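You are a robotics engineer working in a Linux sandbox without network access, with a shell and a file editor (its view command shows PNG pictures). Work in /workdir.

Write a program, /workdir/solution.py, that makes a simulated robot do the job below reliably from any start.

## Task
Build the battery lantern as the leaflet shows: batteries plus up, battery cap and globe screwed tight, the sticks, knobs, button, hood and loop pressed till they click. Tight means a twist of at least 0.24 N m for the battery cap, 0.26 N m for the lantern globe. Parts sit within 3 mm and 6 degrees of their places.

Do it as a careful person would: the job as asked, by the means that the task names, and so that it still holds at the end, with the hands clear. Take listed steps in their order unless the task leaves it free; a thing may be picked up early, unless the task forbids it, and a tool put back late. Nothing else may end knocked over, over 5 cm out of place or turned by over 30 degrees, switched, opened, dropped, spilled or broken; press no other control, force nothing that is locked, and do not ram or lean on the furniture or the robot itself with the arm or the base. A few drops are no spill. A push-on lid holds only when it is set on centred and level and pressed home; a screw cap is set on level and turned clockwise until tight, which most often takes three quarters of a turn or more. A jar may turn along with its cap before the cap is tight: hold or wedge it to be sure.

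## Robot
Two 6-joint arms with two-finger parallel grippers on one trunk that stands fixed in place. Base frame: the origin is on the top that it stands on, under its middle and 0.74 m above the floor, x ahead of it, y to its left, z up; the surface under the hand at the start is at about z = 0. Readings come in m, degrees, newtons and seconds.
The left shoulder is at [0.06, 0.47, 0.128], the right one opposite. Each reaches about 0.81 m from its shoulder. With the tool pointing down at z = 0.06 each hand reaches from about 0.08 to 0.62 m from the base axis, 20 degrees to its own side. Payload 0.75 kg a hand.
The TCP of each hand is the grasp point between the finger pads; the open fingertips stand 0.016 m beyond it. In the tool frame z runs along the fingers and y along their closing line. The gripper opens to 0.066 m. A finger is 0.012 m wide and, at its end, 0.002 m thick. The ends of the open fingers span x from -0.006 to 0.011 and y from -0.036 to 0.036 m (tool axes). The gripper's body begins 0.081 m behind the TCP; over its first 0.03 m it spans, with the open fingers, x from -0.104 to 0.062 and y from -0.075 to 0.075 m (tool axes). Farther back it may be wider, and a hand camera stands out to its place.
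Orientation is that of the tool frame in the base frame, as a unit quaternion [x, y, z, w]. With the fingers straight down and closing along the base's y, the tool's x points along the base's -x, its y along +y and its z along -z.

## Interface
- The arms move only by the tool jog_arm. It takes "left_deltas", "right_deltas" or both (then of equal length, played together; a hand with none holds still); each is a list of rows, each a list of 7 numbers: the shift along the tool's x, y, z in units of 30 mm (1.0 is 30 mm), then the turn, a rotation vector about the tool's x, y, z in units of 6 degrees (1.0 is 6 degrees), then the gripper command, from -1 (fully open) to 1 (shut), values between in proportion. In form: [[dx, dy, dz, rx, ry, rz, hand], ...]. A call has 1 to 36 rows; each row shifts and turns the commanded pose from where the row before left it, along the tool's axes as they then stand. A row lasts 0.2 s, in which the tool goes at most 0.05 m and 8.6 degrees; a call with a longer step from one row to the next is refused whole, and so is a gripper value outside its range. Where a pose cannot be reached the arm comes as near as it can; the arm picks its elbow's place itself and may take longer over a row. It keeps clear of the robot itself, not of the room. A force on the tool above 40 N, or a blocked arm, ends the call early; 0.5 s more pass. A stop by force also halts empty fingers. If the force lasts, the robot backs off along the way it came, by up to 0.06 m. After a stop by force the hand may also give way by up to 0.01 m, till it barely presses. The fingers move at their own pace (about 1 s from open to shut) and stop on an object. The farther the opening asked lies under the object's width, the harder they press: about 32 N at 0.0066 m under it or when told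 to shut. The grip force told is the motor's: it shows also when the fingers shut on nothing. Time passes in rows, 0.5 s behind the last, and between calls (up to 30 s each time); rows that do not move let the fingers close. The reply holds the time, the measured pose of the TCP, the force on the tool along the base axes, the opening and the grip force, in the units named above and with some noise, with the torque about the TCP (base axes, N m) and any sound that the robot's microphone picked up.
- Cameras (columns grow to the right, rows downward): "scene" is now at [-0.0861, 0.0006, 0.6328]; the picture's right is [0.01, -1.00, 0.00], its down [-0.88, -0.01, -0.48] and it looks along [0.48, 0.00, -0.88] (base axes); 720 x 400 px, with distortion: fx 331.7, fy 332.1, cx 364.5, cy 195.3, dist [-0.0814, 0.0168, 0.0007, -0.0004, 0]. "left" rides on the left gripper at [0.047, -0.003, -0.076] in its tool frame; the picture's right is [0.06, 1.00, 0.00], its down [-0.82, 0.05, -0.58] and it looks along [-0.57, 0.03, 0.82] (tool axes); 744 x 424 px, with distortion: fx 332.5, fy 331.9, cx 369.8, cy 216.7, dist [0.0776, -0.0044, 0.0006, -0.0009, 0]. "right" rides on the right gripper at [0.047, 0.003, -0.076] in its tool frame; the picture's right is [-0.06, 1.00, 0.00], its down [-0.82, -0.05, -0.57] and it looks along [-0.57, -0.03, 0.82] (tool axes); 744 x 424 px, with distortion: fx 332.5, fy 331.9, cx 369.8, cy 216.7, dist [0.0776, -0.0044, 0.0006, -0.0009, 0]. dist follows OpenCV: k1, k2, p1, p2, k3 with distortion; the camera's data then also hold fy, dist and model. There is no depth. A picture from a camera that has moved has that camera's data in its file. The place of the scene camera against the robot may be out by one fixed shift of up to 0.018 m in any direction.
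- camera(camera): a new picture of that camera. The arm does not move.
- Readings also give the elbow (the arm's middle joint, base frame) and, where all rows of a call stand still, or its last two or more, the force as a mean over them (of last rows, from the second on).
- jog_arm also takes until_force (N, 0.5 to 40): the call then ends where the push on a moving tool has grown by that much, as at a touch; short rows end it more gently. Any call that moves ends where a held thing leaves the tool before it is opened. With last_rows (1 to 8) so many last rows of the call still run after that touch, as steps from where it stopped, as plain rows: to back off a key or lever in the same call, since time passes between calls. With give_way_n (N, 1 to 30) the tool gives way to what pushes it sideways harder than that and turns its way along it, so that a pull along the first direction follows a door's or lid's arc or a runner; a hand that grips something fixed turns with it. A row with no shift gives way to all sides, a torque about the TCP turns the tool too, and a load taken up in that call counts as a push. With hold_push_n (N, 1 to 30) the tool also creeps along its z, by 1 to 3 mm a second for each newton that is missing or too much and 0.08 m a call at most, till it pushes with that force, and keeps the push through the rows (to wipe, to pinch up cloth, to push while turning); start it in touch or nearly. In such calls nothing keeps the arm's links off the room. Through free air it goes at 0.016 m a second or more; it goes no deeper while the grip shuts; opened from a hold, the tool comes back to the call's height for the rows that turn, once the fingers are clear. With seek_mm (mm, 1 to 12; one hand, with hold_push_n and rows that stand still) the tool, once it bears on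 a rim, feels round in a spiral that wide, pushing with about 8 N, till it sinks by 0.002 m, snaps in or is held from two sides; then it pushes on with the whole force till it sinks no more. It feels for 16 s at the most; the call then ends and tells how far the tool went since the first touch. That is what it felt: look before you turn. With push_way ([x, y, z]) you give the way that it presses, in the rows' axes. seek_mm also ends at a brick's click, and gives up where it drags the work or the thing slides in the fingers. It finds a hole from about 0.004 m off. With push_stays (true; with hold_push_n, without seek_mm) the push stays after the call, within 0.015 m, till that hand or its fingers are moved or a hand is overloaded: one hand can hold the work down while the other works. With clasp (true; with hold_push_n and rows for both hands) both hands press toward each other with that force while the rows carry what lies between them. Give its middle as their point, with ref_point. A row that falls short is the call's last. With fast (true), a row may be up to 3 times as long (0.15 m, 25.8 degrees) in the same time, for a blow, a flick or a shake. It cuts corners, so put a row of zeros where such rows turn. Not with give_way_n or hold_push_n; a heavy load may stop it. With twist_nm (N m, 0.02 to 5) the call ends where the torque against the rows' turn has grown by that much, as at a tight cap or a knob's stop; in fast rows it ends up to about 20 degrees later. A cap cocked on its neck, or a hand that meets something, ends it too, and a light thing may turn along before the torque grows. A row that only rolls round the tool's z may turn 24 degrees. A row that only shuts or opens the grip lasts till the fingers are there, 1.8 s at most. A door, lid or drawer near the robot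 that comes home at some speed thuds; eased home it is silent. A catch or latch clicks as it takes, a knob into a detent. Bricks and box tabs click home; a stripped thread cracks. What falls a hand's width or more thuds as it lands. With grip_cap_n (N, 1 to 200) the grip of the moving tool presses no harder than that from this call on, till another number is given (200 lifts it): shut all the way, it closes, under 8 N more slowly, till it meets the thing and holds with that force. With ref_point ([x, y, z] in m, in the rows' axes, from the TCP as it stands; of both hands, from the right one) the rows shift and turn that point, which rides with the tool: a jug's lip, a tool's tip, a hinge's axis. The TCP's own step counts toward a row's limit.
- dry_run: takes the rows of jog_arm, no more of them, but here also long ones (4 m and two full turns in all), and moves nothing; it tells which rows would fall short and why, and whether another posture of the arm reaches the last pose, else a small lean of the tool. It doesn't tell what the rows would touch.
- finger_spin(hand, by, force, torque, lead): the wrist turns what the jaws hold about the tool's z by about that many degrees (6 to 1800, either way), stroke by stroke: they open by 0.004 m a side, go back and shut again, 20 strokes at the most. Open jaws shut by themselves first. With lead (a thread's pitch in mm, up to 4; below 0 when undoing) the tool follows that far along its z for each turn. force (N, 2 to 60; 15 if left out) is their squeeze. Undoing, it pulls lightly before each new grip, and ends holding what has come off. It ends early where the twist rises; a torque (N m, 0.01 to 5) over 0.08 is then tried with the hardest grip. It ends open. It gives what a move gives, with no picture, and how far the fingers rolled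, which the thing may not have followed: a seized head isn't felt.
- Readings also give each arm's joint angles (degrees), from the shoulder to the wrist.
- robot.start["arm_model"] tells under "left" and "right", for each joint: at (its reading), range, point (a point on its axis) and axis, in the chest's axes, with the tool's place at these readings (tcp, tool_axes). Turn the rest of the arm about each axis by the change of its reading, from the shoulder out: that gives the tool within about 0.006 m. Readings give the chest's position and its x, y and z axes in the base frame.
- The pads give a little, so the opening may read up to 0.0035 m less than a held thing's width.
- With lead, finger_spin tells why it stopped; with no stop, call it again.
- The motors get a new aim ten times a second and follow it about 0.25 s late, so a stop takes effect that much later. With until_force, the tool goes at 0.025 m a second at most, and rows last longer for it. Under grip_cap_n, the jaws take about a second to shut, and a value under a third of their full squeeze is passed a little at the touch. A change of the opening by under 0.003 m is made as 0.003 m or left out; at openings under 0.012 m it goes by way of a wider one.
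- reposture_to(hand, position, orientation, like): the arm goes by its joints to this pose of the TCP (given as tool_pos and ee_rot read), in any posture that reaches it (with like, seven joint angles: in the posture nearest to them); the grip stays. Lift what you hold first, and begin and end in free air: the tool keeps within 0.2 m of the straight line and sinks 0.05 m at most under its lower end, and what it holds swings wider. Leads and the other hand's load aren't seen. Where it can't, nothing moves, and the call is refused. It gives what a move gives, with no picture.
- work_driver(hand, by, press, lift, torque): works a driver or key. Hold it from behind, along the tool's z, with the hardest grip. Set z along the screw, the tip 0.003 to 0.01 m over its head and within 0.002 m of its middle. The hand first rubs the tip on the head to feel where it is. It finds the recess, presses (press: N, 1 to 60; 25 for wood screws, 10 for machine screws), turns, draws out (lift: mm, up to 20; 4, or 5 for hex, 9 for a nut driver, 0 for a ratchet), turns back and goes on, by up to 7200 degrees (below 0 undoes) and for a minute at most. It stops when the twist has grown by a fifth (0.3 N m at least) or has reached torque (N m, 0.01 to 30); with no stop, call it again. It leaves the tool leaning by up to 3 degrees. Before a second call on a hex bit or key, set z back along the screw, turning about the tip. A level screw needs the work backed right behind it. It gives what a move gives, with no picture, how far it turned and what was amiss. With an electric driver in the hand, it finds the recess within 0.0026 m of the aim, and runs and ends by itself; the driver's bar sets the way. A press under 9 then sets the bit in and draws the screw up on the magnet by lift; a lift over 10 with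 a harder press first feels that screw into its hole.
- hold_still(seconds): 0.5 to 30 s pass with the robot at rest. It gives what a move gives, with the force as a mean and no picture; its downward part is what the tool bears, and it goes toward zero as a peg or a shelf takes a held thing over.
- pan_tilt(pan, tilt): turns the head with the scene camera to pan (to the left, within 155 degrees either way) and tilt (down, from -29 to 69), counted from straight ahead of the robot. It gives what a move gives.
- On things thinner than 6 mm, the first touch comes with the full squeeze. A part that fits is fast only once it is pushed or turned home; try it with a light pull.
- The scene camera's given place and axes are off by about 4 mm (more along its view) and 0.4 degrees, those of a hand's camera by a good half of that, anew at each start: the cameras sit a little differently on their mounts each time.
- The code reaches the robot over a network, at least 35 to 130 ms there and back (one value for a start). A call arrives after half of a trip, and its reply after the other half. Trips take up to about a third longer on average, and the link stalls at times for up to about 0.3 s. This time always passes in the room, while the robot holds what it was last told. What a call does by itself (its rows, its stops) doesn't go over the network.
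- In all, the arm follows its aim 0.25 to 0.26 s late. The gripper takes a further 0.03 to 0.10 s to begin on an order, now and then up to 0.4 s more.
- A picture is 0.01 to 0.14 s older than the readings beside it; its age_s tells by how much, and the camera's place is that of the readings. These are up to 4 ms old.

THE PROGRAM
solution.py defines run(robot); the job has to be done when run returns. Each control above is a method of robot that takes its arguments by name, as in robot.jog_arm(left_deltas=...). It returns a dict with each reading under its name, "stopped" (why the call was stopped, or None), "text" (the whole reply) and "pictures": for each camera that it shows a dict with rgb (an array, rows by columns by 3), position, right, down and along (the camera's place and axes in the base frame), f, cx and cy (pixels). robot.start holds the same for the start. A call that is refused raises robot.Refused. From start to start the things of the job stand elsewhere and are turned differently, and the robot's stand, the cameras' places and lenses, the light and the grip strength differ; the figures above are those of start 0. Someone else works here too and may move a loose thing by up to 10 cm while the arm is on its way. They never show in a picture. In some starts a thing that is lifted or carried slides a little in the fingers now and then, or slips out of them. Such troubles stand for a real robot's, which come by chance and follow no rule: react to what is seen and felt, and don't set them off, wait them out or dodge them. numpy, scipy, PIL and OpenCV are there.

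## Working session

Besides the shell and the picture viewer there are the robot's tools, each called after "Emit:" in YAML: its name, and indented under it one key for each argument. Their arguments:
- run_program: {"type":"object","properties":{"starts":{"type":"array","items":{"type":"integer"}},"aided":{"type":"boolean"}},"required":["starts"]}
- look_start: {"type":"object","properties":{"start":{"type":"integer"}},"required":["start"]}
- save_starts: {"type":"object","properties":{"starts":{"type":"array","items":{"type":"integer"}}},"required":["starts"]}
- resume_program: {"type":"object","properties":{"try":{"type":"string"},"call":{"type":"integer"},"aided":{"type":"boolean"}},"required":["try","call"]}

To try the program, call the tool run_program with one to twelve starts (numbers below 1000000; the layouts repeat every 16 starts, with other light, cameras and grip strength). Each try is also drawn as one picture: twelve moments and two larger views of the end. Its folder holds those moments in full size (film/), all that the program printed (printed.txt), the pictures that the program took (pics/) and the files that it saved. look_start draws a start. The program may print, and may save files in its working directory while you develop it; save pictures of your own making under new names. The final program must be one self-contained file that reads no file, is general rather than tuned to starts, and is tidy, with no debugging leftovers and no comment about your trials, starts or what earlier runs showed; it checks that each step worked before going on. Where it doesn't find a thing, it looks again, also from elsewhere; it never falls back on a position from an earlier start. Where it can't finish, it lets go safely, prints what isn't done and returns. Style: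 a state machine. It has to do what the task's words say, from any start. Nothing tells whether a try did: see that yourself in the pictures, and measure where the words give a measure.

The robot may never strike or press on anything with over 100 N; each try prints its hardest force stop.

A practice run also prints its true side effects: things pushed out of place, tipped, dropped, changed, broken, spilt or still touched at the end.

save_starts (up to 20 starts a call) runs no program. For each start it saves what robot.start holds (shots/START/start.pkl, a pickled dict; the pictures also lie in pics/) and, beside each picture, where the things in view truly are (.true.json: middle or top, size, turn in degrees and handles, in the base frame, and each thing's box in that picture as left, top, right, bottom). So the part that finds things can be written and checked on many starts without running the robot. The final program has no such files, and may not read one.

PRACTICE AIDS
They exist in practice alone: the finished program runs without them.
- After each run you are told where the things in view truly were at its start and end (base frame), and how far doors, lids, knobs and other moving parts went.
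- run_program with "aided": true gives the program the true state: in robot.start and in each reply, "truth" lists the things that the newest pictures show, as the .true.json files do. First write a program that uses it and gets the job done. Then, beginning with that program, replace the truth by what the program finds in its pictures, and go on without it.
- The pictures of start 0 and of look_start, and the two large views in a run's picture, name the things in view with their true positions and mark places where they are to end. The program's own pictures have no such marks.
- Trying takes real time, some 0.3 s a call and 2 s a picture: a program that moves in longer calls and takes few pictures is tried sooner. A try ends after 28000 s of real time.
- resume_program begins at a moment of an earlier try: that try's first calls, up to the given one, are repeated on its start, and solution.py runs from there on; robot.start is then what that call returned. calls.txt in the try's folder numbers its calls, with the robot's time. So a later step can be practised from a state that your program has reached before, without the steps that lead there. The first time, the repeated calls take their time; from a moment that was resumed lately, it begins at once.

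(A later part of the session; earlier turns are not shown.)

View /workdir/tmp/m.png

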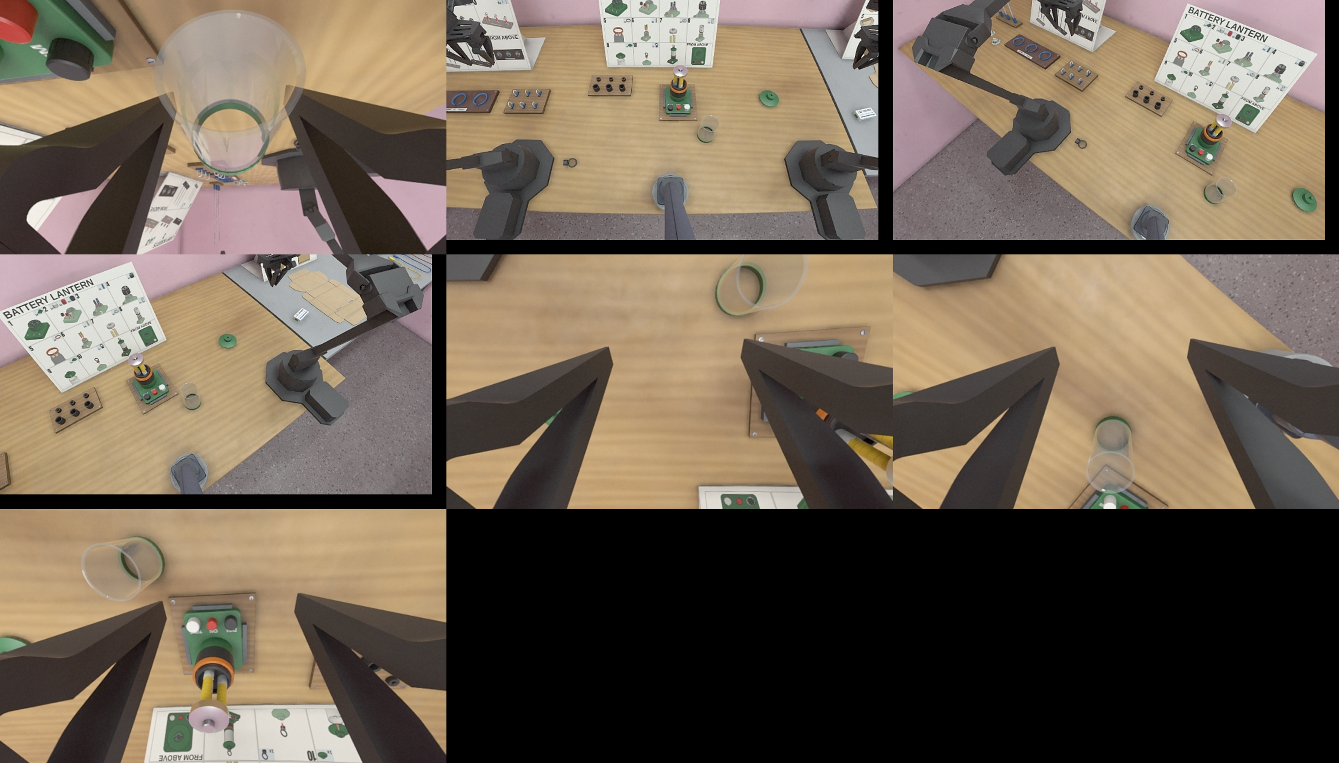

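```bash
cd /workdir && wc -l src/*.py && cat src/a_geo.py src/b_models.py
```

```text
   339 src/a_geo.py
   208 src/b_models.py
    63 src/c_arm.py
   210 src/d_motion.py
   122 src/e_space.py
    67 src/f_calibrate.py
   185 src/g_detect.py
   201 src/h_scene.py
   147 src/i_plan.py
   540 src/j_job.py
  2082 total
"""Builds the battery lantern with two arms, as a state machine.

Each arm first calibrates itself on its own fingers and on the lantern's foot. The head camera finds the parts, the hand
cameras fit edge models to them, and every part is then taken, aligned, pushed or screwed home, and checked.
Shapes are written in millimetres; everything else is in metres and radians unless a name says otherwise.
"""
import re

import cv2
import numpy as np
from scipy.ndimage import gaussian_filter1d
from scipy.optimize import least_squares
from scipy.spatial import ConvexHull
from scipy.spatial.transform import Rotation

MM = 0.001
DEG = np.pi / 180
UP = np.array([0.0, 0.0, 1.0])


# ---------------------------------------------------------------- poses

def turn(vector):
    return cv2.Rodrigues(np.array(vector, float))[0]


def turn_of(matrix):
    return Rotation.from_matrix(matrix).as_rotvec()


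def pose(rotation=None, position=(0, 0, 0)):
    result = np.eye(4)
    if rotation is not None:
        result[:3, :3] = rotation
    result[:3, 3] = position
    return result


def inverse(frame):
    return pose(frame[:3, :3].T, -frame[:3, :3].T @ frame[:3, 3])


def apply(frame, points):
    return np.asarray(points) @ frame[:3, :3].T + frame[:3, 3]


def shifted(frame, shift):
    return pose(frame[:3, :3], frame[:3, 3] + shift)


def nudged(frame, change):
    """The frame shifted by change[:3] and turned about its own origin by change[3:], in the parent's axes."""
    return pose(turn(change[3:6]) @ frame[:3, :3], frame[:3, 3] + change[:3])


def change_between(frame, origin):
    return np.r_[frame[:3, 3] - origin[:3, 3], turn_of(frame[:3, :3] @ origin[:3, :3].T)]


def unit(vectors):
    return vectors / np.maximum(np.linalg.norm(vectors, axis=-1, keepdims=True), 1e-12)


def swing(source, target):
    """The shortest rotation that takes one direction to another."""
    axis = np.cross(source, target)
    return turn(unit(axis) * np.arctan2(np.linalg.norm(axis), np.dot(source, target)))


def follower(old, new):
    """The motion that takes one frame's origin and z axis to another's, without turning about that axis."""
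    return pose(swing(old[:3, 2], new[:3, 2]), new[:3, 3]) @ pose(None, -old[:3, 3])


def heading(vector):
    return np.arctan2(vector[1], vector[0])


def spread(shift_mm, turn_deg):
    """The covariance of a pose from its standard deviations."""
    return np.diag(np.r_[np.ones(3) * shift_mm * MM, np.ones(3) * turn_deg * DEG] ** 2)


# ---------------------------------------------------------------- pictures and edge models

class View:
    """A picture with its camera; screens are solids that may hide things in it."""

    def __init__(self, picture):
        left, _, right = np.linalg.svd(np.array([picture["right"], picture["down"], picture["along"]]).T)
        self.frame = pose(left @ right, picture["position"])
        self.focal = np.array([picture["f"], picture.get("fy", picture["f"])])
        self.centre = np.array([picture["cx"], picture["cy"]])
        self.distortion = np.array(picture.get("dist", np.zeros(5)), float)
        self.image = np.asarray(picture["rgb"], np.float32)
        self.height, self.width = self.image.shape[:2]
        self.screens = []

    @property
    def eye(self):
        return self.frame[:3, 3]

    def project(self, points):
        local = (points - self.eye) @ self.frame[:3, :3]
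        depth = np.maximum(local[..., 2], 1e-3)
        x, y = np.clip(local[..., 0] / depth, -2, 2), np.clip(local[..., 1] / depth, -2, 2)
        k1, k2, p1, p2, k3 = self.distortion
        square = x * x + y * y
        gain = 1 + square * (k1 + square * (k2 + square * k3))
        return np.stack([x * gain + 2 * p1 * x * y + p2 * (square + 2 * x * x),
                         y * gain + p1 * (square + 2 * y * y) + 2 * p2 * x * y], -1) * self.focal + self.centre

    def rays(self, pixels):
        matrix = np.array([[self.focal[0], 0, self.centre[0]], [0, self.focal[1], self.centre[1]], [0, 0, 1]])
        flat = cv2.undistortPointsIter(np.array(pixels, float).reshape(-1, 1, 2), matrix, self.distortion,
                                       None, None, (3, 30, 1e-9)).reshape(-1, 2)
        return unit(np.c_[flat, np.ones(len(flat))] @ self.frame[:3, :3].T)

    def on_level(self, pixels, height):
        rays = self.rays(pixels)
        return self.eye + rays * ((height - self.eye[2]) / np.minimum(rays[:, 2], -1e-3))[:, None]

    def inside(self, pixels, margin=3):
        return ((pixels > margin) & (pixels < np.array([self.width, self.height]) - 1 - margin)).all(-1)

    def colours(self, pixels, blend=cv2.INTER_LINEAR):
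        grid = np.atleast_3d(pixels).reshape(len(pixels), -1, 2).astype(np.float32)
        found = cv2.remap(self.image, grid[..., 0], grid[..., 1], blend, borderMode=cv2.BORDER_REPLICATE)
        return found.reshape(pixels.shape[:-1] + (3,))


# The colour step expected across an edge, from outside to inside; ANY takes a step of any colour.
ANY = (0, 0, 0)
GREEN = (-0.7, 1.4, -0.7)
DARK = (-0.6, -0.6, -0.6)
LIGHT = (0.6, 0.6, 0.6)
PALE = (-0.2, 0, 1.2)
RED = (0.5, -1.2, 0)
YELLOW = (0.5, 0.6, -1.0)
BLUE = (-0.9, -0.3, 0.6)
ORANGE = (0.8, -0.4, -0.9)
STEEL = (1.2, -0.6, 0.6)


class Shape:
    """Edges to look for and solids that hide them.

    An edge is a row of circles swept along a curve: its silhouette counts while the surface normal lies within
    `half` degrees of the middle normal, and otherwise it may show as a crease. Inside is to the left of the curve.
    """

    def __init__(self, tint=ANY):
        self.rows = np.zeros((0, 18))
        self.solids = []
        self.tint = tint

    def paint(self, tint):
        self.tint = tint
        return self

    def sweep(self, centres, tangents, normals, radius, half, crease, step=None):
        count = len(centres)
        fixed = [radius * MM, np.cos(half * DEG), crease, *self.tint, *(self.tint if step is None else step)]
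        rows = np.c_[centres * MM, np.broadcast_to(tangents, (count, 3)), np.broadcast_to(normals, (count, 3)),
                     np.tile(fixed, (count, 1))]
        self.rows = np.vstack([self.rows, rows])
        return self

    def rim(self, radius, height, count, at=(0, 0), fillet=0, facing=45, half=45, crease=1, arc=(0, 360), step=None):
        angles = (arc[0] + (np.arange(count) + 0.5) * (arc[1] - arc[0]) / count) * DEG
        outward = np.c_[np.cos(angles), np.sin(angles), 0 * angles]
        normals = outward * np.cos(facing * DEG) + UP * np.sin(facing * DEG)
        inset = fillet / np.cos(half * DEG) if half < 90 else 0
        return self.sweep(outward * radius + [*at, height] - inset * normals, np.cross(UP, outward), normals,
                          fillet, half, crease, step)

    def edge(self, start, end, count, normal=(0, 0, 1), fillet=0, half=45, crease=1, step=None):
        start, end, normal = np.array(start, float), np.array(end, float), unit(np.array(normal, float))
        centres = start + ((np.arange(count) + 0.5) / count)[:, None] * (end - start)
        return self.sweep(centres - fillet / np.cos(half * DEG) * normal, unit(end - start), normal,
                          fillet, half, crease, step)

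    def wall(self, radius, low, high, count, at=(0, 0), normal=(1, 0, 0), half=180):
        centres = np.c_[np.tile(at, (count, 1)), low + (np.arange(count) + 0.5) / count * (high - low)]
        return self.sweep(centres, UP, unit(np.array(normal, float)), radius, half, 0)

    def tube(self, inner, outer, low, high, at=(0, 0), skin=0.4):
        sizes = [inner + skin if inner else 0, outer - skin, low + skin, high - skin, *at]
        self.solids.append((np.eye(4), "tube", np.array(sizes) * MM))
        return self

    def hull(self, corners, skin=0.4):
        planes = np.unique(ConvexHull(np.array(corners, float) * MM).equations.round(6), axis=0)
        planes[:, 3] += skin * MM
        self.solids.append((np.eye(4), "hull", planes))
        return self

    def join(self, other, frame=np.eye(4), edges=True):
        if edges:
            rows, back = other.rows, frame[:3, :3].T
            moved = np.c_[apply(frame, rows[:, :3]), rows[:, 3:6] @ back, rows[:, 6:9] @ back, rows[:, 9:]]
            self.rows = np.vstack([self.rows, moved])
        self.solids += other.placed(frame)
        return self

    def placed(self, frame):
        return [(frame @ local, kind, sizes) for local, kind, sizes in self.solids]

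    def outline(self, eye):
        """Points, directions, weights and colour steps of all edges as they show from a place."""
        rows = self.rows
        centres, tangents, normals, radii = rows[:, :3], rows[:, 3:6], rows[:, 6:9], rows[:, 9:10]
        sight = eye - centres
        sight = sight - tangents * (sight * tangents).sum(1, keepdims=True)
        sine = np.clip(radii / np.linalg.norm(sight, axis=1, keepdims=True), 0, 1)
        sight = unit(sight)
        aside = np.cross(tangents, sight) * np.sqrt(1 - sine ** 2)
        sides = [sine * sight + aside, sine * sight - aside]
        shows = [((side * normals).sum(1) >= rows[:, 10]) & (sine[:, 0] < 1) for side in sides]
        crease = rows[:, 11] * (~shows[0] & ~shows[1] & ((sight * normals).sum(1) > 0))
        return (np.vstack([centres + radii * way for way in (*sides, normals)]),
                np.vstack([tangents, -tangents, tangents]), np.r_[shows[0], shows[1], crease],
                np.vstack([rows[:, 12:15], rows[:, 12:15], rows[:, 15:18]]))


def hidden(points, eye, solids):
    """Which points lie in or behind one of the solids, seen from the eye."""
    result = np.zeros(len(points), bool)
    for frame, kind, sizes in solids:
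        back = inverse(frame)
        start = apply(back, points)
        way = apply(back, eye) - start
        way[abs(way) < 1e-9] = 1e-9
        if kind == "hull":
            rate = way @ sizes[:, :3].T
            rate[abs(rate) < 1e-12] = 1e-12
            reach = -(start @ sizes[:, :3].T + sizes[:, 3]) / rate
            result |= np.where(rate < 0, reach, 0).max(1, initial=0) < np.where(rate > 0, reach, 1).min(1, initial=1)
        else:
            ends = (sizes[2:4, None] - start[:, 2]) / way[:, 2]
            first, last = np.maximum(ends.min(0), 0), np.minimum(ends.max(0), 1)
            flat, flat_way = start[:, :2] - sizes[4:], way[:, :2]
            nearest = np.clip(-(flat * flat_way).sum(1) / (flat_way ** 2).sum(1), first, last)
            radii = [np.linalg.norm(flat + along[:, None] * flat_way, axis=1) for along in (nearest, first, last)]
            result |= (first < last) & (radii[0] < sizes[1]) & (np.maximum(radii[1], radii[2]) > sizes[0])
    return result


class Outline:
    """The visible edge points of a shape in a view, with the inward normals in the picture."""

    def __init__(self, shape, view, frame):
        eye = apply(inverse(frame), view.eye)
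        points, ways, weights, steps = shape.outline(eye)
        index = np.flatnonzero(weights > 0)
        world = apply(frame, points[index])
        pixels = view.project(world)
        along = view.project(world + 1e-4 * ways[index] @ frame[:3, :3].T) - pixels
        keep = (np.linalg.norm(along, axis=1) > 1e-3) & view.inside(pixels)
        keep &= ~hidden(points[index], eye, shape.solids) & ~hidden(world, view.eye, view.screens)
        self.view, self.index = view, index[keep]
        self.points, self.weights, self.steps = points[self.index], weights[self.index], steps[self.index]
        self.pixels, self.along = pixels[keep], unit(along[keep])
        self.normals = np.c_[self.along[:, 1], -self.along[:, 0]]

    def match(self, scale):
        """For each point the offset in pixels to the likeliest edge along its normal, and that edge's strength."""
        reach = int(2 * scale + 3)
        offsets = np.arange(-reach, reach + 0.01, 0.5)
        line = self.pixels[:, None] + self.normals[:, None] * offsets[None, :, None]
        profile = sum(self.view.colours(line + side * self.along[:, None], cv2.INTER_CUBIC) for side in (-1, 0, 1)) / 3
        slope = 2 * gaussian_filter1d(profile, 1.2, axis=1, order=1)[:, 4:-4]
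        response = np.where(self.steps.any(1)[:, None], np.maximum((slope * self.steps[:, None]).sum(-1), 0),
                            np.linalg.norm(slope, axis=-1))
        before, middle, after = response[:, :-2], response[:, 1:-1], response[:, 2:]
        peak = (middle >= before) & (middle > after)
        place = offsets[5:-5] + peak * 0.25 * (before - after) / np.minimum(before - 2 * middle + after, -1e-6)
        score = peak * np.sqrt(np.maximum(middle - 2, 0)) * np.exp(-0.5 * (place / scale) ** 2)
        best = np.arange(len(score)), score.argmax(1)
        return place[best], (score[best] > 0) * np.clip((middle[best] - 2) / 5, 0, 1)

    def best_shift(self, reach):
        """The shift in pixels at which the outline as a whole meets the most edges."""
        smooth = cv2.GaussianBlur(self.view.image, (0, 0), 1.2)
        slopes = np.dstack([cv2.Sobel(smooth, cv2.CV_32F, 1, 0), cv2.Sobel(smooth, cv2.CV_32F, 0, 1)]) / 8
        slopes = np.pad(slopes, ((reach, reach), (reach, reach), (0, 0)))
        size = 2 * reach + 1
        votes = np.zeros((size, size))
        for (u, v), (a, b), step in zip(self.pixels.round().astype(int), self.normals, self.steps):
            patch = slopes[v:v + size, u:u + size]
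            across, along = a * patch[..., :3] + b * patch[..., 3:], b * patch[..., :3] - a * patch[..., 3:]
            if step.any():
                votes += np.clip(across @ step - 0.7 * abs(along @ step), 0, 6)
            else:
                votes += np.clip(np.linalg.norm(across, axis=-1) - 0.7 * np.linalg.norm(along, axis=-1), 0, 6)
        row, column = np.unravel_index(votes.argmax(), votes.shape)
        return np.array([column - reach, row - reach], float)

    def slopes(self, frame):
        """How far each point moves along its normal for a small change of the frame."""
        here = self.view.project(apply(frame, self.points))
        moved = [self.view.project(apply(nudged(frame, change * 1e-5), self.points)) for change in np.eye(6)]
        return ((np.array(moved) - here) * self.normals).sum(-1).T / 1e-5


class Fit:
    """The pose of a shape in one or more views, near a guess of the given covariance."""

    def __init__(self, shape, views, guess, covariance, search=0, start=None, scales=(4, 3, 2, 1.5, 1, 1)):
        views = views if isinstance(views, list) else [views]
        self.frame = (guess if start is None else start).copy()
        self.quality, self.count, self.information = 0.0, 0, np.zeros((6, 6))
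        prior = np.linalg.inv(covariance)
        if search:
            self.search(Outline(shape, views[-1], self.frame), search, covariance)
        for scale in scales:
            outlines = [outline for outline in (Outline(shape, view, self.frame) for view in views) if len(outline.index)]
            if not outlines:
                break
            offsets, strengths = (np.concatenate(values) for values in zip(*(line.match(scale) for line in outlines)))
            slopes = np.vstack([line.slopes(self.frame) for line in outlines])
            weights = np.concatenate([line.weights for line in outlines])
            known, change = change_between(self.frame, guess), np.zeros(6)
            for _ in range(3):
                misses = offsets - slopes @ change
                trust = weights * strengths / (1 + (2 * misses / scale) ** 2) / scale ** 2
                self.information = slopes.T @ (slopes * trust[:, None])
                change = np.linalg.solve(self.information + prior, slopes.T @ (trust * offsets) - prior @ known)
            self.frame = nudged(self.frame, change)
            self.quality = float((weights * strengths * (abs(misses) < 1)).sum() / weights.sum())
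            self.count = len(weights)
        self.covariance = np.linalg.inv(self.information + prior)

    def search(self, outline, reach, covariance):
        if len(outline.index):
            shift, slopes = outline.best_shift(reach), outline.slopes(self.frame)
            normal = slopes.T @ slopes + np.linalg.inv(covariance)
            self.frame = nudged(self.frame, np.linalg.solve(normal, slopes.T @ (outline.normals @ shift)))


# ---------------------------------------------------------------- the hand and the parts

NECK = np.array([16.1, 0])
PINS = {"black knob": (-40.1, 28.2), "red button": (-40.1, 0), "white knob": (-40.1, -28.2)}
THIRDS = np.array([[np.cos(angle), np.sin(angle)] for angle in np.array([0, 120, 240]) * DEG])
TUBES = NECK + 15 * THIRDS
SOCKETS = 12.5 * THIRDS
PAD = np.array([2.7, 0, 12]) * MM
DOWN = np.diag([-1.0, 1, -1])

# Sections of one finger in the tool's frame: z, least and greatest x, inner and outer y from the fingertip's face.
FINGER = np.array([[16, -2, 7.8, 0, 2.1], [6, -5.6, 11.4, 1, 7], [-8, -10.7, 16.4, 2.4, 13],
                   [-30, -18.7, 24.3, 4.6, 22], [-48, -29, 31, 4.6, 28], [-68, -26, 26, 4.6, 28]])
PALM = np.array([(x, y, z) for x in (-28, 0, 24) for y in range(-76, 77, 19) for z in (-68, -100)]
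                + [(x, y, z) for x, z in ((36, -76), (48, -69), (60, -82)) for y in (-8, 8)]
                + [(x, y, z) for x, z in ((-45, -108), (-68, -92), (-90, -82), (-111, -122), (-83, -140)) for y in (-22, 0, 22)]
                + [(x, y, z) for x in (-35, 35) for y in (-40, 40) for z in (-140, -190, -235)])


def finger_corners(width, sections=FINGER):
    return [[(x, side * (width / 2 + y), z) for z, *sizes in sections for x in sizes[:2] for y in sizes[2:]]
            for side in (-1, 1)]


def hand_points(width):
    """Points on the hand's skin for an opening, in metres."""
    sections = np.vstack([FINGER, (FINGER[1:] + FINGER[:-1]) / 2])
    return np.vstack([*finger_corners(width / MM, sections), PALM]) * MM


def finger_shape(width):
    shape = Shape(DARK)
    for side in (-1, 1):
        for *ends, count in (((14.27, 15.8, -16), (7.82, 2.08, 15.91), 40), ((6, -0.04, 15.91), (-2, -0.06, 15.91), 14),
                             ((-2, -0.06, 15.91), (-18.68, 4.6, -30), 40)):
            start, end = [(x, side * (width / 2 + y), z) for x, y, z in ends][::side]
            shape.edge(start, end, count, (1, 0, -1), half=0)
    return shape


def finger_screens(width, tool):
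    shape = Shape()
    for corners in finger_corners(width / MM, FINGER[[0, 2, 3]]) + finger_corners(width / MM, FINGER[3:]):
        shape.hull(corners, -0.7)
    return shape.placed(tool)


def foot_shape(bare=True):
    """The foot on its board; bare while the battery tubes still show."""
    shape, long, wide, corner, top = Shape(GREEN), 56, 44, 11.7, 19.3
    for side in (-1, 1):
        shape.edge([side * long, -side * (wide - corner), top], [side * long, side * (wide - corner), top], 24, (side, 0, 1), 1, crease=0)
        shape.edge([side * (long - corner), side * wide, top], [-side * (long - corner), side * wide, top], 30, (0, side, 1), 1, crease=0)
    for quarter, (a, b) in enumerate([(1, 1), (-1, 1), (-1, -1), (1, -1)]):
        at, arc = (a * (long - corner), b * (wide - corner)), (90 * quarter, 90 * quarter + 90)
        shape.paint(GREEN).rim(corner, top, 6, at, 1, crease=0, arc=arc).wall(corner, 7, top - 1, 3, at, (a, b, 0), 45)
        shape.rim(corner, 6, 6, at, facing=-45, arc=arc).paint(PALE).rim(3.24, 6.37, 20, (a * 69.1, b * 59.1))
    shape.hull([(a * (long - u), b * (wide - v), z) for a in (-1, 1) for b in (-1, 1) for z in (6, top - 0.5) for u, v in ((0.5, 7), (7, 0.5))])
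    shape.paint(GREEN).wall(29.1, top, 36, 8, NECK).tube(23, 29.1, 0, 36, NECK).tube(23, 25, 0, 54, NECK)
    for at in PINS.values():
        shape.paint(STEEL).rim(2.67, 28.5, 12, at, 0.4).tube(0, 2.67, 0, 28.5, at)
    if bare:
        shape.paint(GREEN).rim(23, 54, 60, NECK, facing=135, step=DARK)
        for at in TUBES:
            shape.paint(LIGHT).rim(9.75, 53.4, 20, at).rim(8.55, 53.4, 20, at, facing=135, step=DARK).tube(8.55, 9.75, 0, 53.4, at)
    return shape


def knob_shape(tint, radius):
    return (Shape(tint).rim(radius, 14.8, 40, fillet=1.2, crease=0.3, step=LIGHT).rim(radius, 0, 40, facing=-45, fillet=0.3)
            .wall(radius, 1, 13, 8).tube(0, radius, 0, 14.4))


def battery_shape():
    return (Shape(BLUE).rim(6.9, 0, 24, facing=-45, fillet=0.5).wall(6.9, 1, 35, 20).rim(6.9, 36, 24, facing=0, half=0, step=YELLOW)
            .paint(ANY).wall(6.9, 37, 48, 5).paint((-0.5, -0.4, 1.2)).rim(6.9, 49, 24, fillet=0.6, crease=0.5).tube(0, 6.9, 0, 49))


def stick_shape():
    return (Shape(YELLOW).rim(5.87, 66, 24, fillet=1.5, crease=0).wall(5.87, 18, 64, 24).rim(5.87, 16.9, 20, facing=0, half=0)
            .tube(0, 5.87, 16.9, 65.4).paint(PALE).wall(6.8, 8.7, 16.9, 4).rim(6.8, 8.7, 24, facing=-45).tube(0, 6.8, 8.7, 16.9))


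def ring_shape():
    return (Shape(ORANGE).rim(29, 8, 60, fillet=0.5, crease=0.3, step=LIGHT).rim(29, 0, 60, facing=-45, fillet=0.5).wall(29, 1, 7, 3)
            .rim(25, 8, 60, facing=135, fillet=0.5, crease=0.3, step=DARK).rim(25, 0, 60, facing=-135, fillet=0.5).tube(25, 29, 0, 8))


def reflector_shape():
    return (Shape((-0.5, -0.2, 1.2)).rim(22, 9.5, 60, facing=35, half=35).paint(ANY).rim(6.05, 20, 20, fillet=0.6)
            .wall(6.05, 14, 19, 3).rim(22, 0, 40, facing=-45).tube(0, 22, 0, 9.5).tube(0, 6.05, 0, 19.7))


def cap_shape():
    shape = (Shape(DARK).rim(29, 0, 60, facing=-45, fillet=0.5).wall(29, 1, 27.5, 10).rim(29, 28.5, 60, fillet=0.5, crease=0.3, step=LIGHT)
             .rim(24, 44.5, 60, fillet=0.5, crease=0.3, step=LIGHT).rim(22, 44.5, 60, facing=135, crease=0.5, step=DARK)
             .tube(0, 29, 0, 28.5).tube(22, 24, 0, 44.5).tube(0, 24, 0, 35.5))
    for at in SOCKETS:
        shape.paint(LIGHT).rim(6.64, 44.6, 24, at).rim(4, 44.6, 16, at, facing=135, step=DARK).tube(0, 6.64, 0, 44.6, at)
    return shape


def hood_shape():
    return (Shape(GREEN).rim(35.6, 9.9, 80, facing=35, half=35, crease=0.2, step=LIGHT).rim(35.6, 7, 80, facing=-45)
            .rim(14.8, 29, 40, fillet=0.6, step=LIGHT).rim(14.8, 18, 40, facing=35, half=0, step=DARK)
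            .paint(DARK).wall(14.8, 18, 28, 4).wall(3.85, 29, 36, 3).rim(3.85, 29, 14, half=0)
            .paint(ANY).rim(3.85, 37, 16, fillet=0.6, step=LIGHT).tube(0, 35.6, 7, 9.9).tube(0, 14.8, 0, 29).tube(0, 3.85, 0, 37))


def globe_shape():
    return (Shape(GREEN).rim(28.2, 0, 60, facing=-45, crease=0).wall(28.2, 1, 11, 5).rim(28.2, 11.8, 60, step=(0.7, -1.4, 0.7))
            .rim(26.6, 0, 60, facing=-135, crease=0).tube(26.6, 28.2, 0, 11.8)
            .paint(PALE).wall(27.6, 13, 87, 20).wall(25, 13, 87, 20).rim(27.6, 87.5, 60))


BOW = pose(turn([0, np.pi / 2, 0]), [0, 0, 25.5 * MM])


def loop_shape():
    bow, corners = Shape(DARK).tube(11, 14.6, -1.3, 1.3), circle(13, 0, 12)
    for start, end in zip(corners, np.roll(corners, 1, 0)):
        bow.sweep(np.linspace(start, end, 9)[1::2], unit(end - start), UP, 2.1, 180, 0)
    return (Shape(DARK).rim(8.8, 0, 30, facing=-45, fillet=0.4, crease=0).wall(8.8, 1, 11.5, 8).rim(8.8, 12, 30, fillet=0.6, crease=0)
            .tube(0, 8.8, 0, 12).join(bow, BOW))


# How surfaces differ from the table: the logarithms of red by green and of green by blue, and half that of green.
TONES = {"black": (-0.12, -0.26, -0.47), "white": (-0.19, -0.32, 0.17), "red": (0.75, -0.1, -0.45), "green": (-0.62, -0.01, -0.11),
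         "blue": (-0.25, -0.62, -0.32), "gold": (-0.02, 0.05, -0.04), "steel": (-0.12, -0.36, 0.05), "orange": (0.35, 0.32, -0.19),
         "yellow": (-0.04, 0.72, 0.06), "glass": (-0.16, -0.29, 0.05), "paper": (-0.22, -0.34, 0.24)}


def circle(radius, height, count=16):
    angles = np.arange(count) * 2 * np.pi / count
    return np.c_[radius * np.cos(angles), radius * np.sin(angles), np.full(count, height)]


def drum(tone, radius, low, high, at=(0, 0)):
    """A convex patch of one tone for the sketch of a part."""
    return [(tone, (np.vstack([circle(radius, low), circle(radius, high)]) + [*at, 0]) * MM)]


def hoop(tone, inner, outer, low, high, frame=np.eye(4)):
    corners = np.stack([circle(radius, z) for radius in (inner, outer) for z in (low, high)], 1) * MM
    return [(tone, apply(frame, np.vstack([corners[index - 1], corners[index]]))) for index in range(len(corners))]


def resting(tilt, height, doubt=0):
    """The frame of a part at rest over the origin, with its top tipped toward x, and how unusual that rest is."""
    return pose(turn([0, tilt * DEG, 0]), [0, 0, height * MM]), doubt


UPRIGHT = (-55, -45, -30, -20, -10, 0, 10, 20, 30, 38, 45, 55)
SIDEWAYS = (-115, -100, -90, -75, -65, 60, 65, 70, 80, 90, 100, 115)


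class Kind:
    """A kind of part, upright with its origin at the bottom.

    The profile lists radius, bottom and top of its sections, and the rests are the ways it can stand or lie. The fingers
    take it where it is `width` wide, with their pads `level` over its bottom and `aside` from its axis, at one of the pitches.
    Its sharpness is the least share of its edges that must be found in a picture.
    """

    def __init__(self, name, shape, sketch, profile, rests, width, level, aside=0, count=1, sharpness=0.58, pitches=UPRIGHT):
        self.name, self.shape, self.sketch, self.profile, self.count = name, shape, sketch, np.array(profile) * MM, count
        self.width, self.level, self.aside, self.opening = width * MM, level * MM, aside * MM, min(width + 14, 66) * MM
        self.pitches, self.sharpness = np.array(pitches) * DEG, sharpness
        self.radius, self.height = self.profile[:, 0].max(), self.profile[:, 2].max()
        self.middle = UP * self.height / 2
        self.rests = [resting(*rest) for rest in rests]
        self.points = np.vstack([circle(radius, z, 12) for radius, *ends in self.profile for z in ends])

    def grasp(self, pitch):
        """The tool's frame in the part's frame, closing along y and pitched away from the part's top."""
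        rotation = turn([0, pitch, 0]) @ DOWN
        return pose(rotation, [0, self.aside, self.level] - rotation @ PAD)


def knob_kind(name, tint, tone, radius):
    return Kind(name, knob_shape(tint, radius), drum(tone, radius, 0, 15), [(radius, 0, 15)], [(0, 0)], 2 * radius, 9)


KNOBS = [knob_kind("black knob", DARK, "black", 9.55), knob_kind("red button", RED, "red", 7.35),
         knob_kind("white knob", PALE, "white", 9.55)]
BATTERY = Kind("battery", battery_shape(), drum("blue", 7, 0, 36) + drum("gold", 7, 36, 49) + drum("steel", 7, 49, 50),
               [(7, 0, 50)], [(0, 0), (90, 7, 0.04)], 14, 42, count=3, sharpness=0.45, pitches=UPRIGHT + SIDEWAYS)
CAP = Kind("battery cap", cap_shape(), drum("black", 29, 0, 28.5) + drum("black", 24, 28.5, 44.5)
           + sum((drum("white", 6.6, 44.5, 44.6, at) for at in SOCKETS), []), [(29, 0, 28.5), (24, 28.5, 44.6)], [(0, 0)], 58, 18)
RING = Kind("seal ring", ring_shape(), hoop("orange", 25, 29, 0, 8), [(29, 0, 8)], [(0, 0)], 4, 8, 27)
STICK = Kind("led stick", stick_shape(), drum("yellow", 5.9, 17, 66) + drum("steel", 6.8, 8.7, 17),
             [(2, 0, 8.7), (6.8, 8.7, 17), (5.9, 17, 66)], [(0, 1), (90, 7, 0.1)], 11.8, 58, count=3, pitches=UPRIGHT + SIDEWAYS)
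REFLECTOR = Kind("reflector cap", reflector_shape(), drum("steel", 22, 0, 9.5) + drum("steel", 6, 9.5, 20),
                 [(22, 0, 9.5), (6, 9.5, 20)], [(0, 0)], 44, 6.5)
GLOBE = Kind("globe", globe_shape(), drum("glass", 27.5, 11, 88) + hoop("green", 25.5, 28.3, 0, 11),
             [(28.2, 0, 88)], [(90.4, 28.2), (0, 0)], 55.2, 64, sharpness=0.35, pitches=UPRIGHT + SIDEWAYS)
HOOD = Kind("hood", hood_shape(), drum("green", 35.6, 7, 10) + drum("green", 14.8, 10, 29),
            [(26, 0, 7), (35.6, 7, 10), (25, 10, 14), (14.8, 14, 29), (3.9, 29, 37)], [(0, 0)], 29.6, 24.5)
LOOP = Kind("carry loop", loop_shape(), drum("black", 8.8, 0, 12) + hoop("black", 11, 15, -2, 2, BOW),
            [(8.8, 0, 12), (15.1, 20, 30), (8, 30, 40.5)], [(100.5, 10.3), (0, 0, 0.2)], 17.6, 8, pitches=SIDEWAYS)
FOOT = Kind("foot", foot_shape(), [("green", np.array([(x, y, z) for x in (-55, 55) for y in (-43, 43) for z in (6, 19)]) * MM)]
            + drum("green", 28, 19, 54, NECK) + drum("black", 23, 54, 54.1, NECK), [(60, 0, 54)], [(0, 0)], 0, 0)
HOLDERS = [(0, y) for y in (-48, 0, 48)]
WELLS = [(-44, y) for y in (-48, 0, 48)]
RACK = Kind("rack", None, sum([drum("yellow", 5.9, 28, 77, at) for at in HOLDERS] + [drum("black", 9, 10, 20, at) for at in HOLDERS]
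                              + [drum("black", 11, 10, 31.5, at) for at in WELLS], []), [(7, 20, 90)], [(0, 0)], 0, 0)
KINDS = (STICK, HOOD, GLOBE, CAP, RING, REFLECTOR, LOOP, BATTERY, *KNOBS)
```

```bash
cd /workdir && cat src/c_arm.py src/d_motion.py
```

```text
# ---------------------------------------------------------------- the arms

def about(axis, angles):
    """Rotations about the y (1) or z (2) axis by an array of angles."""
    first, second = (2, 0) if axis == 1 else (0, 1)
    result = np.zeros(np.shape(angles) + (3, 3))
    result[..., axis, axis] = 1
    result[..., first, first] = result[..., second, second] = np.cos(angles)
    result[..., second, first], result[..., first, second] = np.sin(angles), -np.sin(angles)
    return result


class Chain:
    """The kinematics of one arm. Joints: waist, shoulder, elbow, forearm roll, wrist pitch, wrist roll."""

    def __init__(self, start, side):
        model = start["arm_model"][side]
        points = np.array(model["point"]) + start["chest position"]
        self.shoulder, elbow, wrist = points[1], points[3], points[5]
        tool = np.array(model["tcp"]) + start["chest position"]
        self.upper, self.fore, self.hand = (np.linalg.norm(b - a) for a, b in
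                                            ((self.shoulder, elbow), (elbow, wrist), (wrist, tool)))
        outward = np.cross(model["axis"][1], UP)
        self.crook = np.arctan2((elbow - self.shoulder) @ outward, elbow[2] - self.shoulder[2]) - model["at"][1] * DEG
        self.limits = np.array(model["range"])[[0, 1, 3, 4, 5, 6]] * DEG

    def links(self, joints):
        """Elbow, wrist and the tool's frame for an array of joint angles."""
        q = np.moveaxis(np.asarray(joints), -1, 0)
        waist = about(2, q[0])
        elbow = self.shoulder + self.upper * (waist @ about(1, q[1] + self.crook))[..., 2]
        forearm = waist @ about(1, q[1] + q[2])
        wrist = elbow + self.fore * forearm[..., 2]
        tool = np.zeros(q.shape[1:] + (4, 4))
        tool[..., :3, :3] = forearm @ about(2, q[3]) @ about(1, q[4]) @ about(2, q[5])
        tool[..., :3, 3], tool[..., 3, 3] = wrist + self.hand * tool[..., :3, 2], 1
        return elbow, wrist, tool

    def forward(self, joints):
        return self.links(joints)[2]

    def backward(self, tools):
        """Joint angles for an array of tool frames; nan where the arm is too short."""
        reach = tools[..., :3, 3] - self.hand * tools[..., :3, 2] - self.shoulder
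        distance = np.linalg.norm(reach, axis=-1)
        with np.errstate(invalid="ignore"):
            bend = np.arccos((distance ** 2 - self.upper ** 2 - self.fore ** 2) / (2 * self.upper * self.fore))
        waist = np.arctan2(reach[..., 1], reach[..., 0])
        lean = np.arccos(reach[..., 2] / distance) - np.arctan2(self.fore * np.sin(bend), self.upper + self.fore * np.cos(bend))
        rest = np.swapaxes(about(2, waist) @ about(1, lean + bend), -1, -2) @ tools[..., :3, :3]
        return np.stack([waist, lean - self.crook, bend + self.crook, np.arctan2(rest[..., 1, 2], rest[..., 0, 2]),
                         np.arccos(np.clip(rest[..., 2, 2], -1, 1)), np.arctan2(rest[..., 2, 1], -rest[..., 2, 0])], -1)

    def jacobian(self, joints):
        here = self.forward(joints)
        return np.array([change_between(self.forward(joints + step * 1e-6), here) for step in np.eye(6)]).T / 1e-6

    def weight(self, joints):
        """The lever of the arm's own weight about each joint, in metres."""
        elbow, wrist, tool = self.links(np.asarray(joints)[..., None, :] + np.eye(7, 6, -1) * 1e-6)
        heights = (elbow[..., 2] + wrist[..., 2] + tool[..., 2, 3]) / 2
        return (heights[..., :1] - heights[..., 1:]) / 1e-6

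class Setback(Exception):
    """Something did not go as planned."""


class Overload(Setback):
    """The force on the tool, or a blocked arm, has ended a move."""


class Link:
    """The robot's controls, with the newest readings and the number of clicks heard, less those that came undone."""

    def __init__(self, robot):
        self.robot, self.state, self.clicks = robot, robot.start, 0

    def call(self, control, **arguments):
        self.state = getattr(self.robot, control)(**arguments)
        for sound in re.findall("snap|click|pop", " ".join(re.findall("heard:.*", self.state["text"]))):
            self.clicks += -1 if sound == "pop" else 1
        return self.state

    def view(self, camera):
        return View(self.robot.camera(camera=camera)["pictures"][camera])


class Arm:
    """One arm with soft joints. Motor angles are as read; joint angles and tool frames are the true ones, as far as the
    flaws are known: an offset for each joint, and the sag of shoulder, elbow and wrist under the arm's weight.
    """

    PLAY = np.array([0.22, 0.65, 0.45, 0.15, 0.15, 0.3]) * DEG
    DROOP = np.array([0, 0.4, -0.2, 0, 0.1, 0]) * DEG
    FINE = np.array([0.05, 0.12, 0.12, 0.1, 0.1, 0.3]) * DEG
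    STIFFNESS = np.array([92, 330, 260, 49, 86, 30])

    def __init__(self, link, side):
        self.link, self.side = link, side
        self.chain = Chain(link.state, side)
        self.flaws = np.zeros(9)
        self.mount = self.told_mount = inverse(self.read_tool) @ View(link.state["pictures"][side]).frame
        self.pictures = 1
        self.grip = 1 - self.width / 0.033
        self.forget()

    def read(self, name):
        return np.array(self.link.state[f"{self.side}_{name}"], float)

    @property
    def width(self):
        return min(float(self.read("width")), 0.066)

    @property
    def read_tool(self):
        return pose(Rotation.from_quat(self.read("ee_rot")).as_matrix(), self.read("tool_pos"))

    @property
    def motors(self):
        return self.chain.backward(self.read_tool)

    @property
    def joints(self):
        return self.motors + self.bend(self.motors, self.flaws)

    @property
    def tool(self):
        return self.chain.forward(self.joints)

    def bend(self, motors, flaws):
        return flaws[:6] + self.chain.weight(motors) * np.r_[0, flaws[6:9], flaws[8], 0]

    def tool_at(self, motors, flaws):
        return self.chain.forward(motors + self.bend(motors, flaws))

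    def motors_for(self, joints):
        return joints - self.bend(joints - self.flaws[:6], self.flaws)

    def joints_for(self, tools):
        return self.chain.backward(tools)

    def look(self):
        """A picture of the hand's camera, placed by the calibrated arm and screened by its fingers."""
        view = self.link.view(self.side)
        self.pictures += 1
        self.told_mount = nudged(self.told_mount, change_between(inverse(self.read_tool) @ view.frame, self.told_mount) / self.pictures)
        view.motors = self.chain.backward(view.frame @ inverse(self.told_mount))
        view.tool = self.tool_at(view.motors, self.flaws)
        view.frame, view.screens = view.tool @ self.mount, finger_screens(self.width, view.tool)
        return view

    def forget(self):
        """Takes the command to be where the arm is."""
        self.aim, self.droop = self.motors, self.DROOP.copy()

    def jog(self, rows):
        """Sends rows; tells whether the command went all the way."""
        reply = self.link.call("jog_arm", **{f"{self.side}_deltas": rows})
        short = "out of reach" in reply["text"]
        if reply["stopped"] or short:
            self.forget()
        if reply["stopped"]:
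            raise (Setback if "left the tool" in reply["stopped"] else Overload)(reply["stopped"])
        return not short

    def rows(self, aims, pace):
        """The rows that lead the command through the given motor angles."""
        passed = [self.aim]
        for aim in aims:
            frames = self.chain.forward(np.linspace(passed[-1], aim, 9))
            steps = np.array([change_between(after, before) for before, after in zip(frames, frames[1:])])
            count = 8 * (np.linalg.norm(steps.reshape(8, 2, 3), axis=2) / [0.047, 8.2 * DEG]).max() / pace
            passed += list(np.linspace(passed[-1], aim, max(1, int(np.ceil(count))) + 1)[1:])
        frames = self.chain.forward(np.array(passed))
        steps = [inverse(before) @ after for before, after in zip(frames, frames[1:])]
        return [[*(step[:3, 3] / 0.03).tolist(), *(turn_of(step[:3, :3]) / (6 * DEG)).tolist(), self.grip] for step in steps]

    def reaches(self, path):
        """Whether the robot would follow the way through some joint angles."""
        reply = self.link.robot.dry_run(**{f"{self.side}_deltas": self.rows(self.motors_for(np.array(path)), 3)[:36]})
        return not any("fall short" in name for name in reply)

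    def send(self, aims, pace):
        """Leads the command through motor angles; tells whether it got there."""
        rows = self.rows(aims, pace)
        if not all(self.jog(rows[first:first + 36]) for first in range(0, len(rows), 36)):
            return False
        self.aim = aims[-1]
        return True

    def follow(self, path, pace=1.0, learn=0.7):
        """Goes through joint angles, leading each joint by its play, and rests in the middle of the play."""
        if np.isnan(path).any():
            raise Setback("the way leads out of reach")
        goal, aims, ways = self.motors, [], np.zeros(6)
        for motors in self.motors_for(np.array(path)):
            moving = abs(motors - goal) > self.FINE
            ways, goal = np.where(moving, np.sign(motors - goal), ways), np.where(moving, motors, goal)
            aims.append(goal + ways * self.PLAY - self.droop)
        if self.send(aims + [aims[-1], goal - self.droop], pace):
            self.droop += learn * (self.motors - goal)
            if abs(self.droop - self.DROOP).max() > 2.5 * DEG:
                note("rebased", self.droop / DEG)
                self.aim, self.droop = self.aim + self.droop - self.DROOP, self.DROOP.copy()

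    def line(self, goal, step=0.015):
        """Joint angles along the straight way to a tool frame."""
        here = self.tool
        change = change_between(goal, here)
        count = int(np.linalg.norm(change[:3]) / step + np.linalg.norm(change[3:]) / 0.15) + 1
        return self.joints_for(np.array([nudged(here, change * (index + 1) / count) for index in range(count)]))

    def slide(self, goal, pace=0.5, touching=False):
        self.follow(self.line(goal), pace, 0 if touching else 0.7)

    def rise(self, height):
        """Goes straight up, as far as that keeps the elbow bent."""
        path = self.line(shifted(self.tool, UP * height), 0.008)
        path = path[path[:, 2] > self.chain.crook + 12 * DEG]
        if len(path):
            self.follow(path, 0.5)

    def settle(self, goal, across=0.8 * MM, along=1.5 * MM, point=PAD, tries=6):
        """Corrects the tool's place until a point of the tool is near enough to where it should be."""
        for _ in range(tries):
            miss = apply(self.tool, point) - apply(goal, point)
            if np.linalg.norm(miss[:2]) < across and abs(miss[2]) < along:
                return
            self.follow([self.joints_for(goal)])

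    def lower(self, goal, point=PAD, stride=2.5 * MM):
        """Goes down to a tool frame in strides, each aimed anew; tells whether it got there without meeting anything."""
        free, stalls = self.read("force")[2], 0
        height = apply(self.tool, point)[2] - apply(goal, point)[2]
        while height > 0.7 * MM and stalls < 3:
            droop = self.droop.copy()
            self.follow([self.joints_for(shifted(goal, UP * max(height - stride, 0)))])
            before, height = height, apply(self.tool, point)[2] - apply(goal, point)[2]
            stalls = stalls + 1 if before - height < 0.4 * MM else 0
            note("   v", show(change_between(self.tool @ pose(None, point), goal @ pose(None, point)))[:3], self.read("force"))
            if self.read("force")[2] > free + 3.5:
                self.droop = droop
                return False
        return stalls < 3

    def seek(self, force):
        """Feels round for a hole under the held part, and pushes it in."""
        self.link.call("jog_arm", **{f"{self.side}_deltas": [[0] * 6 + [self.grip]] * 3}, hold_push_n=force, seek_mm=4,
                       push_way=(-self.read_tool[2, :3]).tolist())
        self.forget()

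    def untangle(self, joints):
        """Goes to a posture by the robot's own means if the elbow or the wrist has folded over."""
        if abs(self.read("joint angles")[[0, 1, 3, 4, 5, 6]] * DEG - self.motors).max() > 8 * DEG:
            tool = self.chain.forward(joints)
            self.link.call("reposture_to", hand=self.side, position=tool[:3, 3].tolist(), like=np.insert(joints / DEG, 2, 0).tolist(),
                           orientation=Rotation.from_matrix(tool[:3, :3]).as_quat().tolist())
            self.forget()

    def open_to(self, width):
        self.grip = float(np.clip(1 - width / 0.033, -1, 1))
        self.jog([[0] * 6 + [self.grip]])

    def press(self, goal, force, point=PAD):
        """Aims so far beyond a tool frame that the joints' springs give a force at a point; tells whether the robot bore it."""
        joints = self.joints_for(goal)
        torques = self.chain.jacobian(joints).T @ np.r_[force, np.cross(goal[:3, :3] @ point, force)]
        wind = torques / self.STIFFNESS
        try:
            return self.send([self.motors_for(joints) + wind + np.clip(2 * wind, -self.PLAY, self.PLAY) - self.droop] * 2, 0.15)
        except Overload:
            return False
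```

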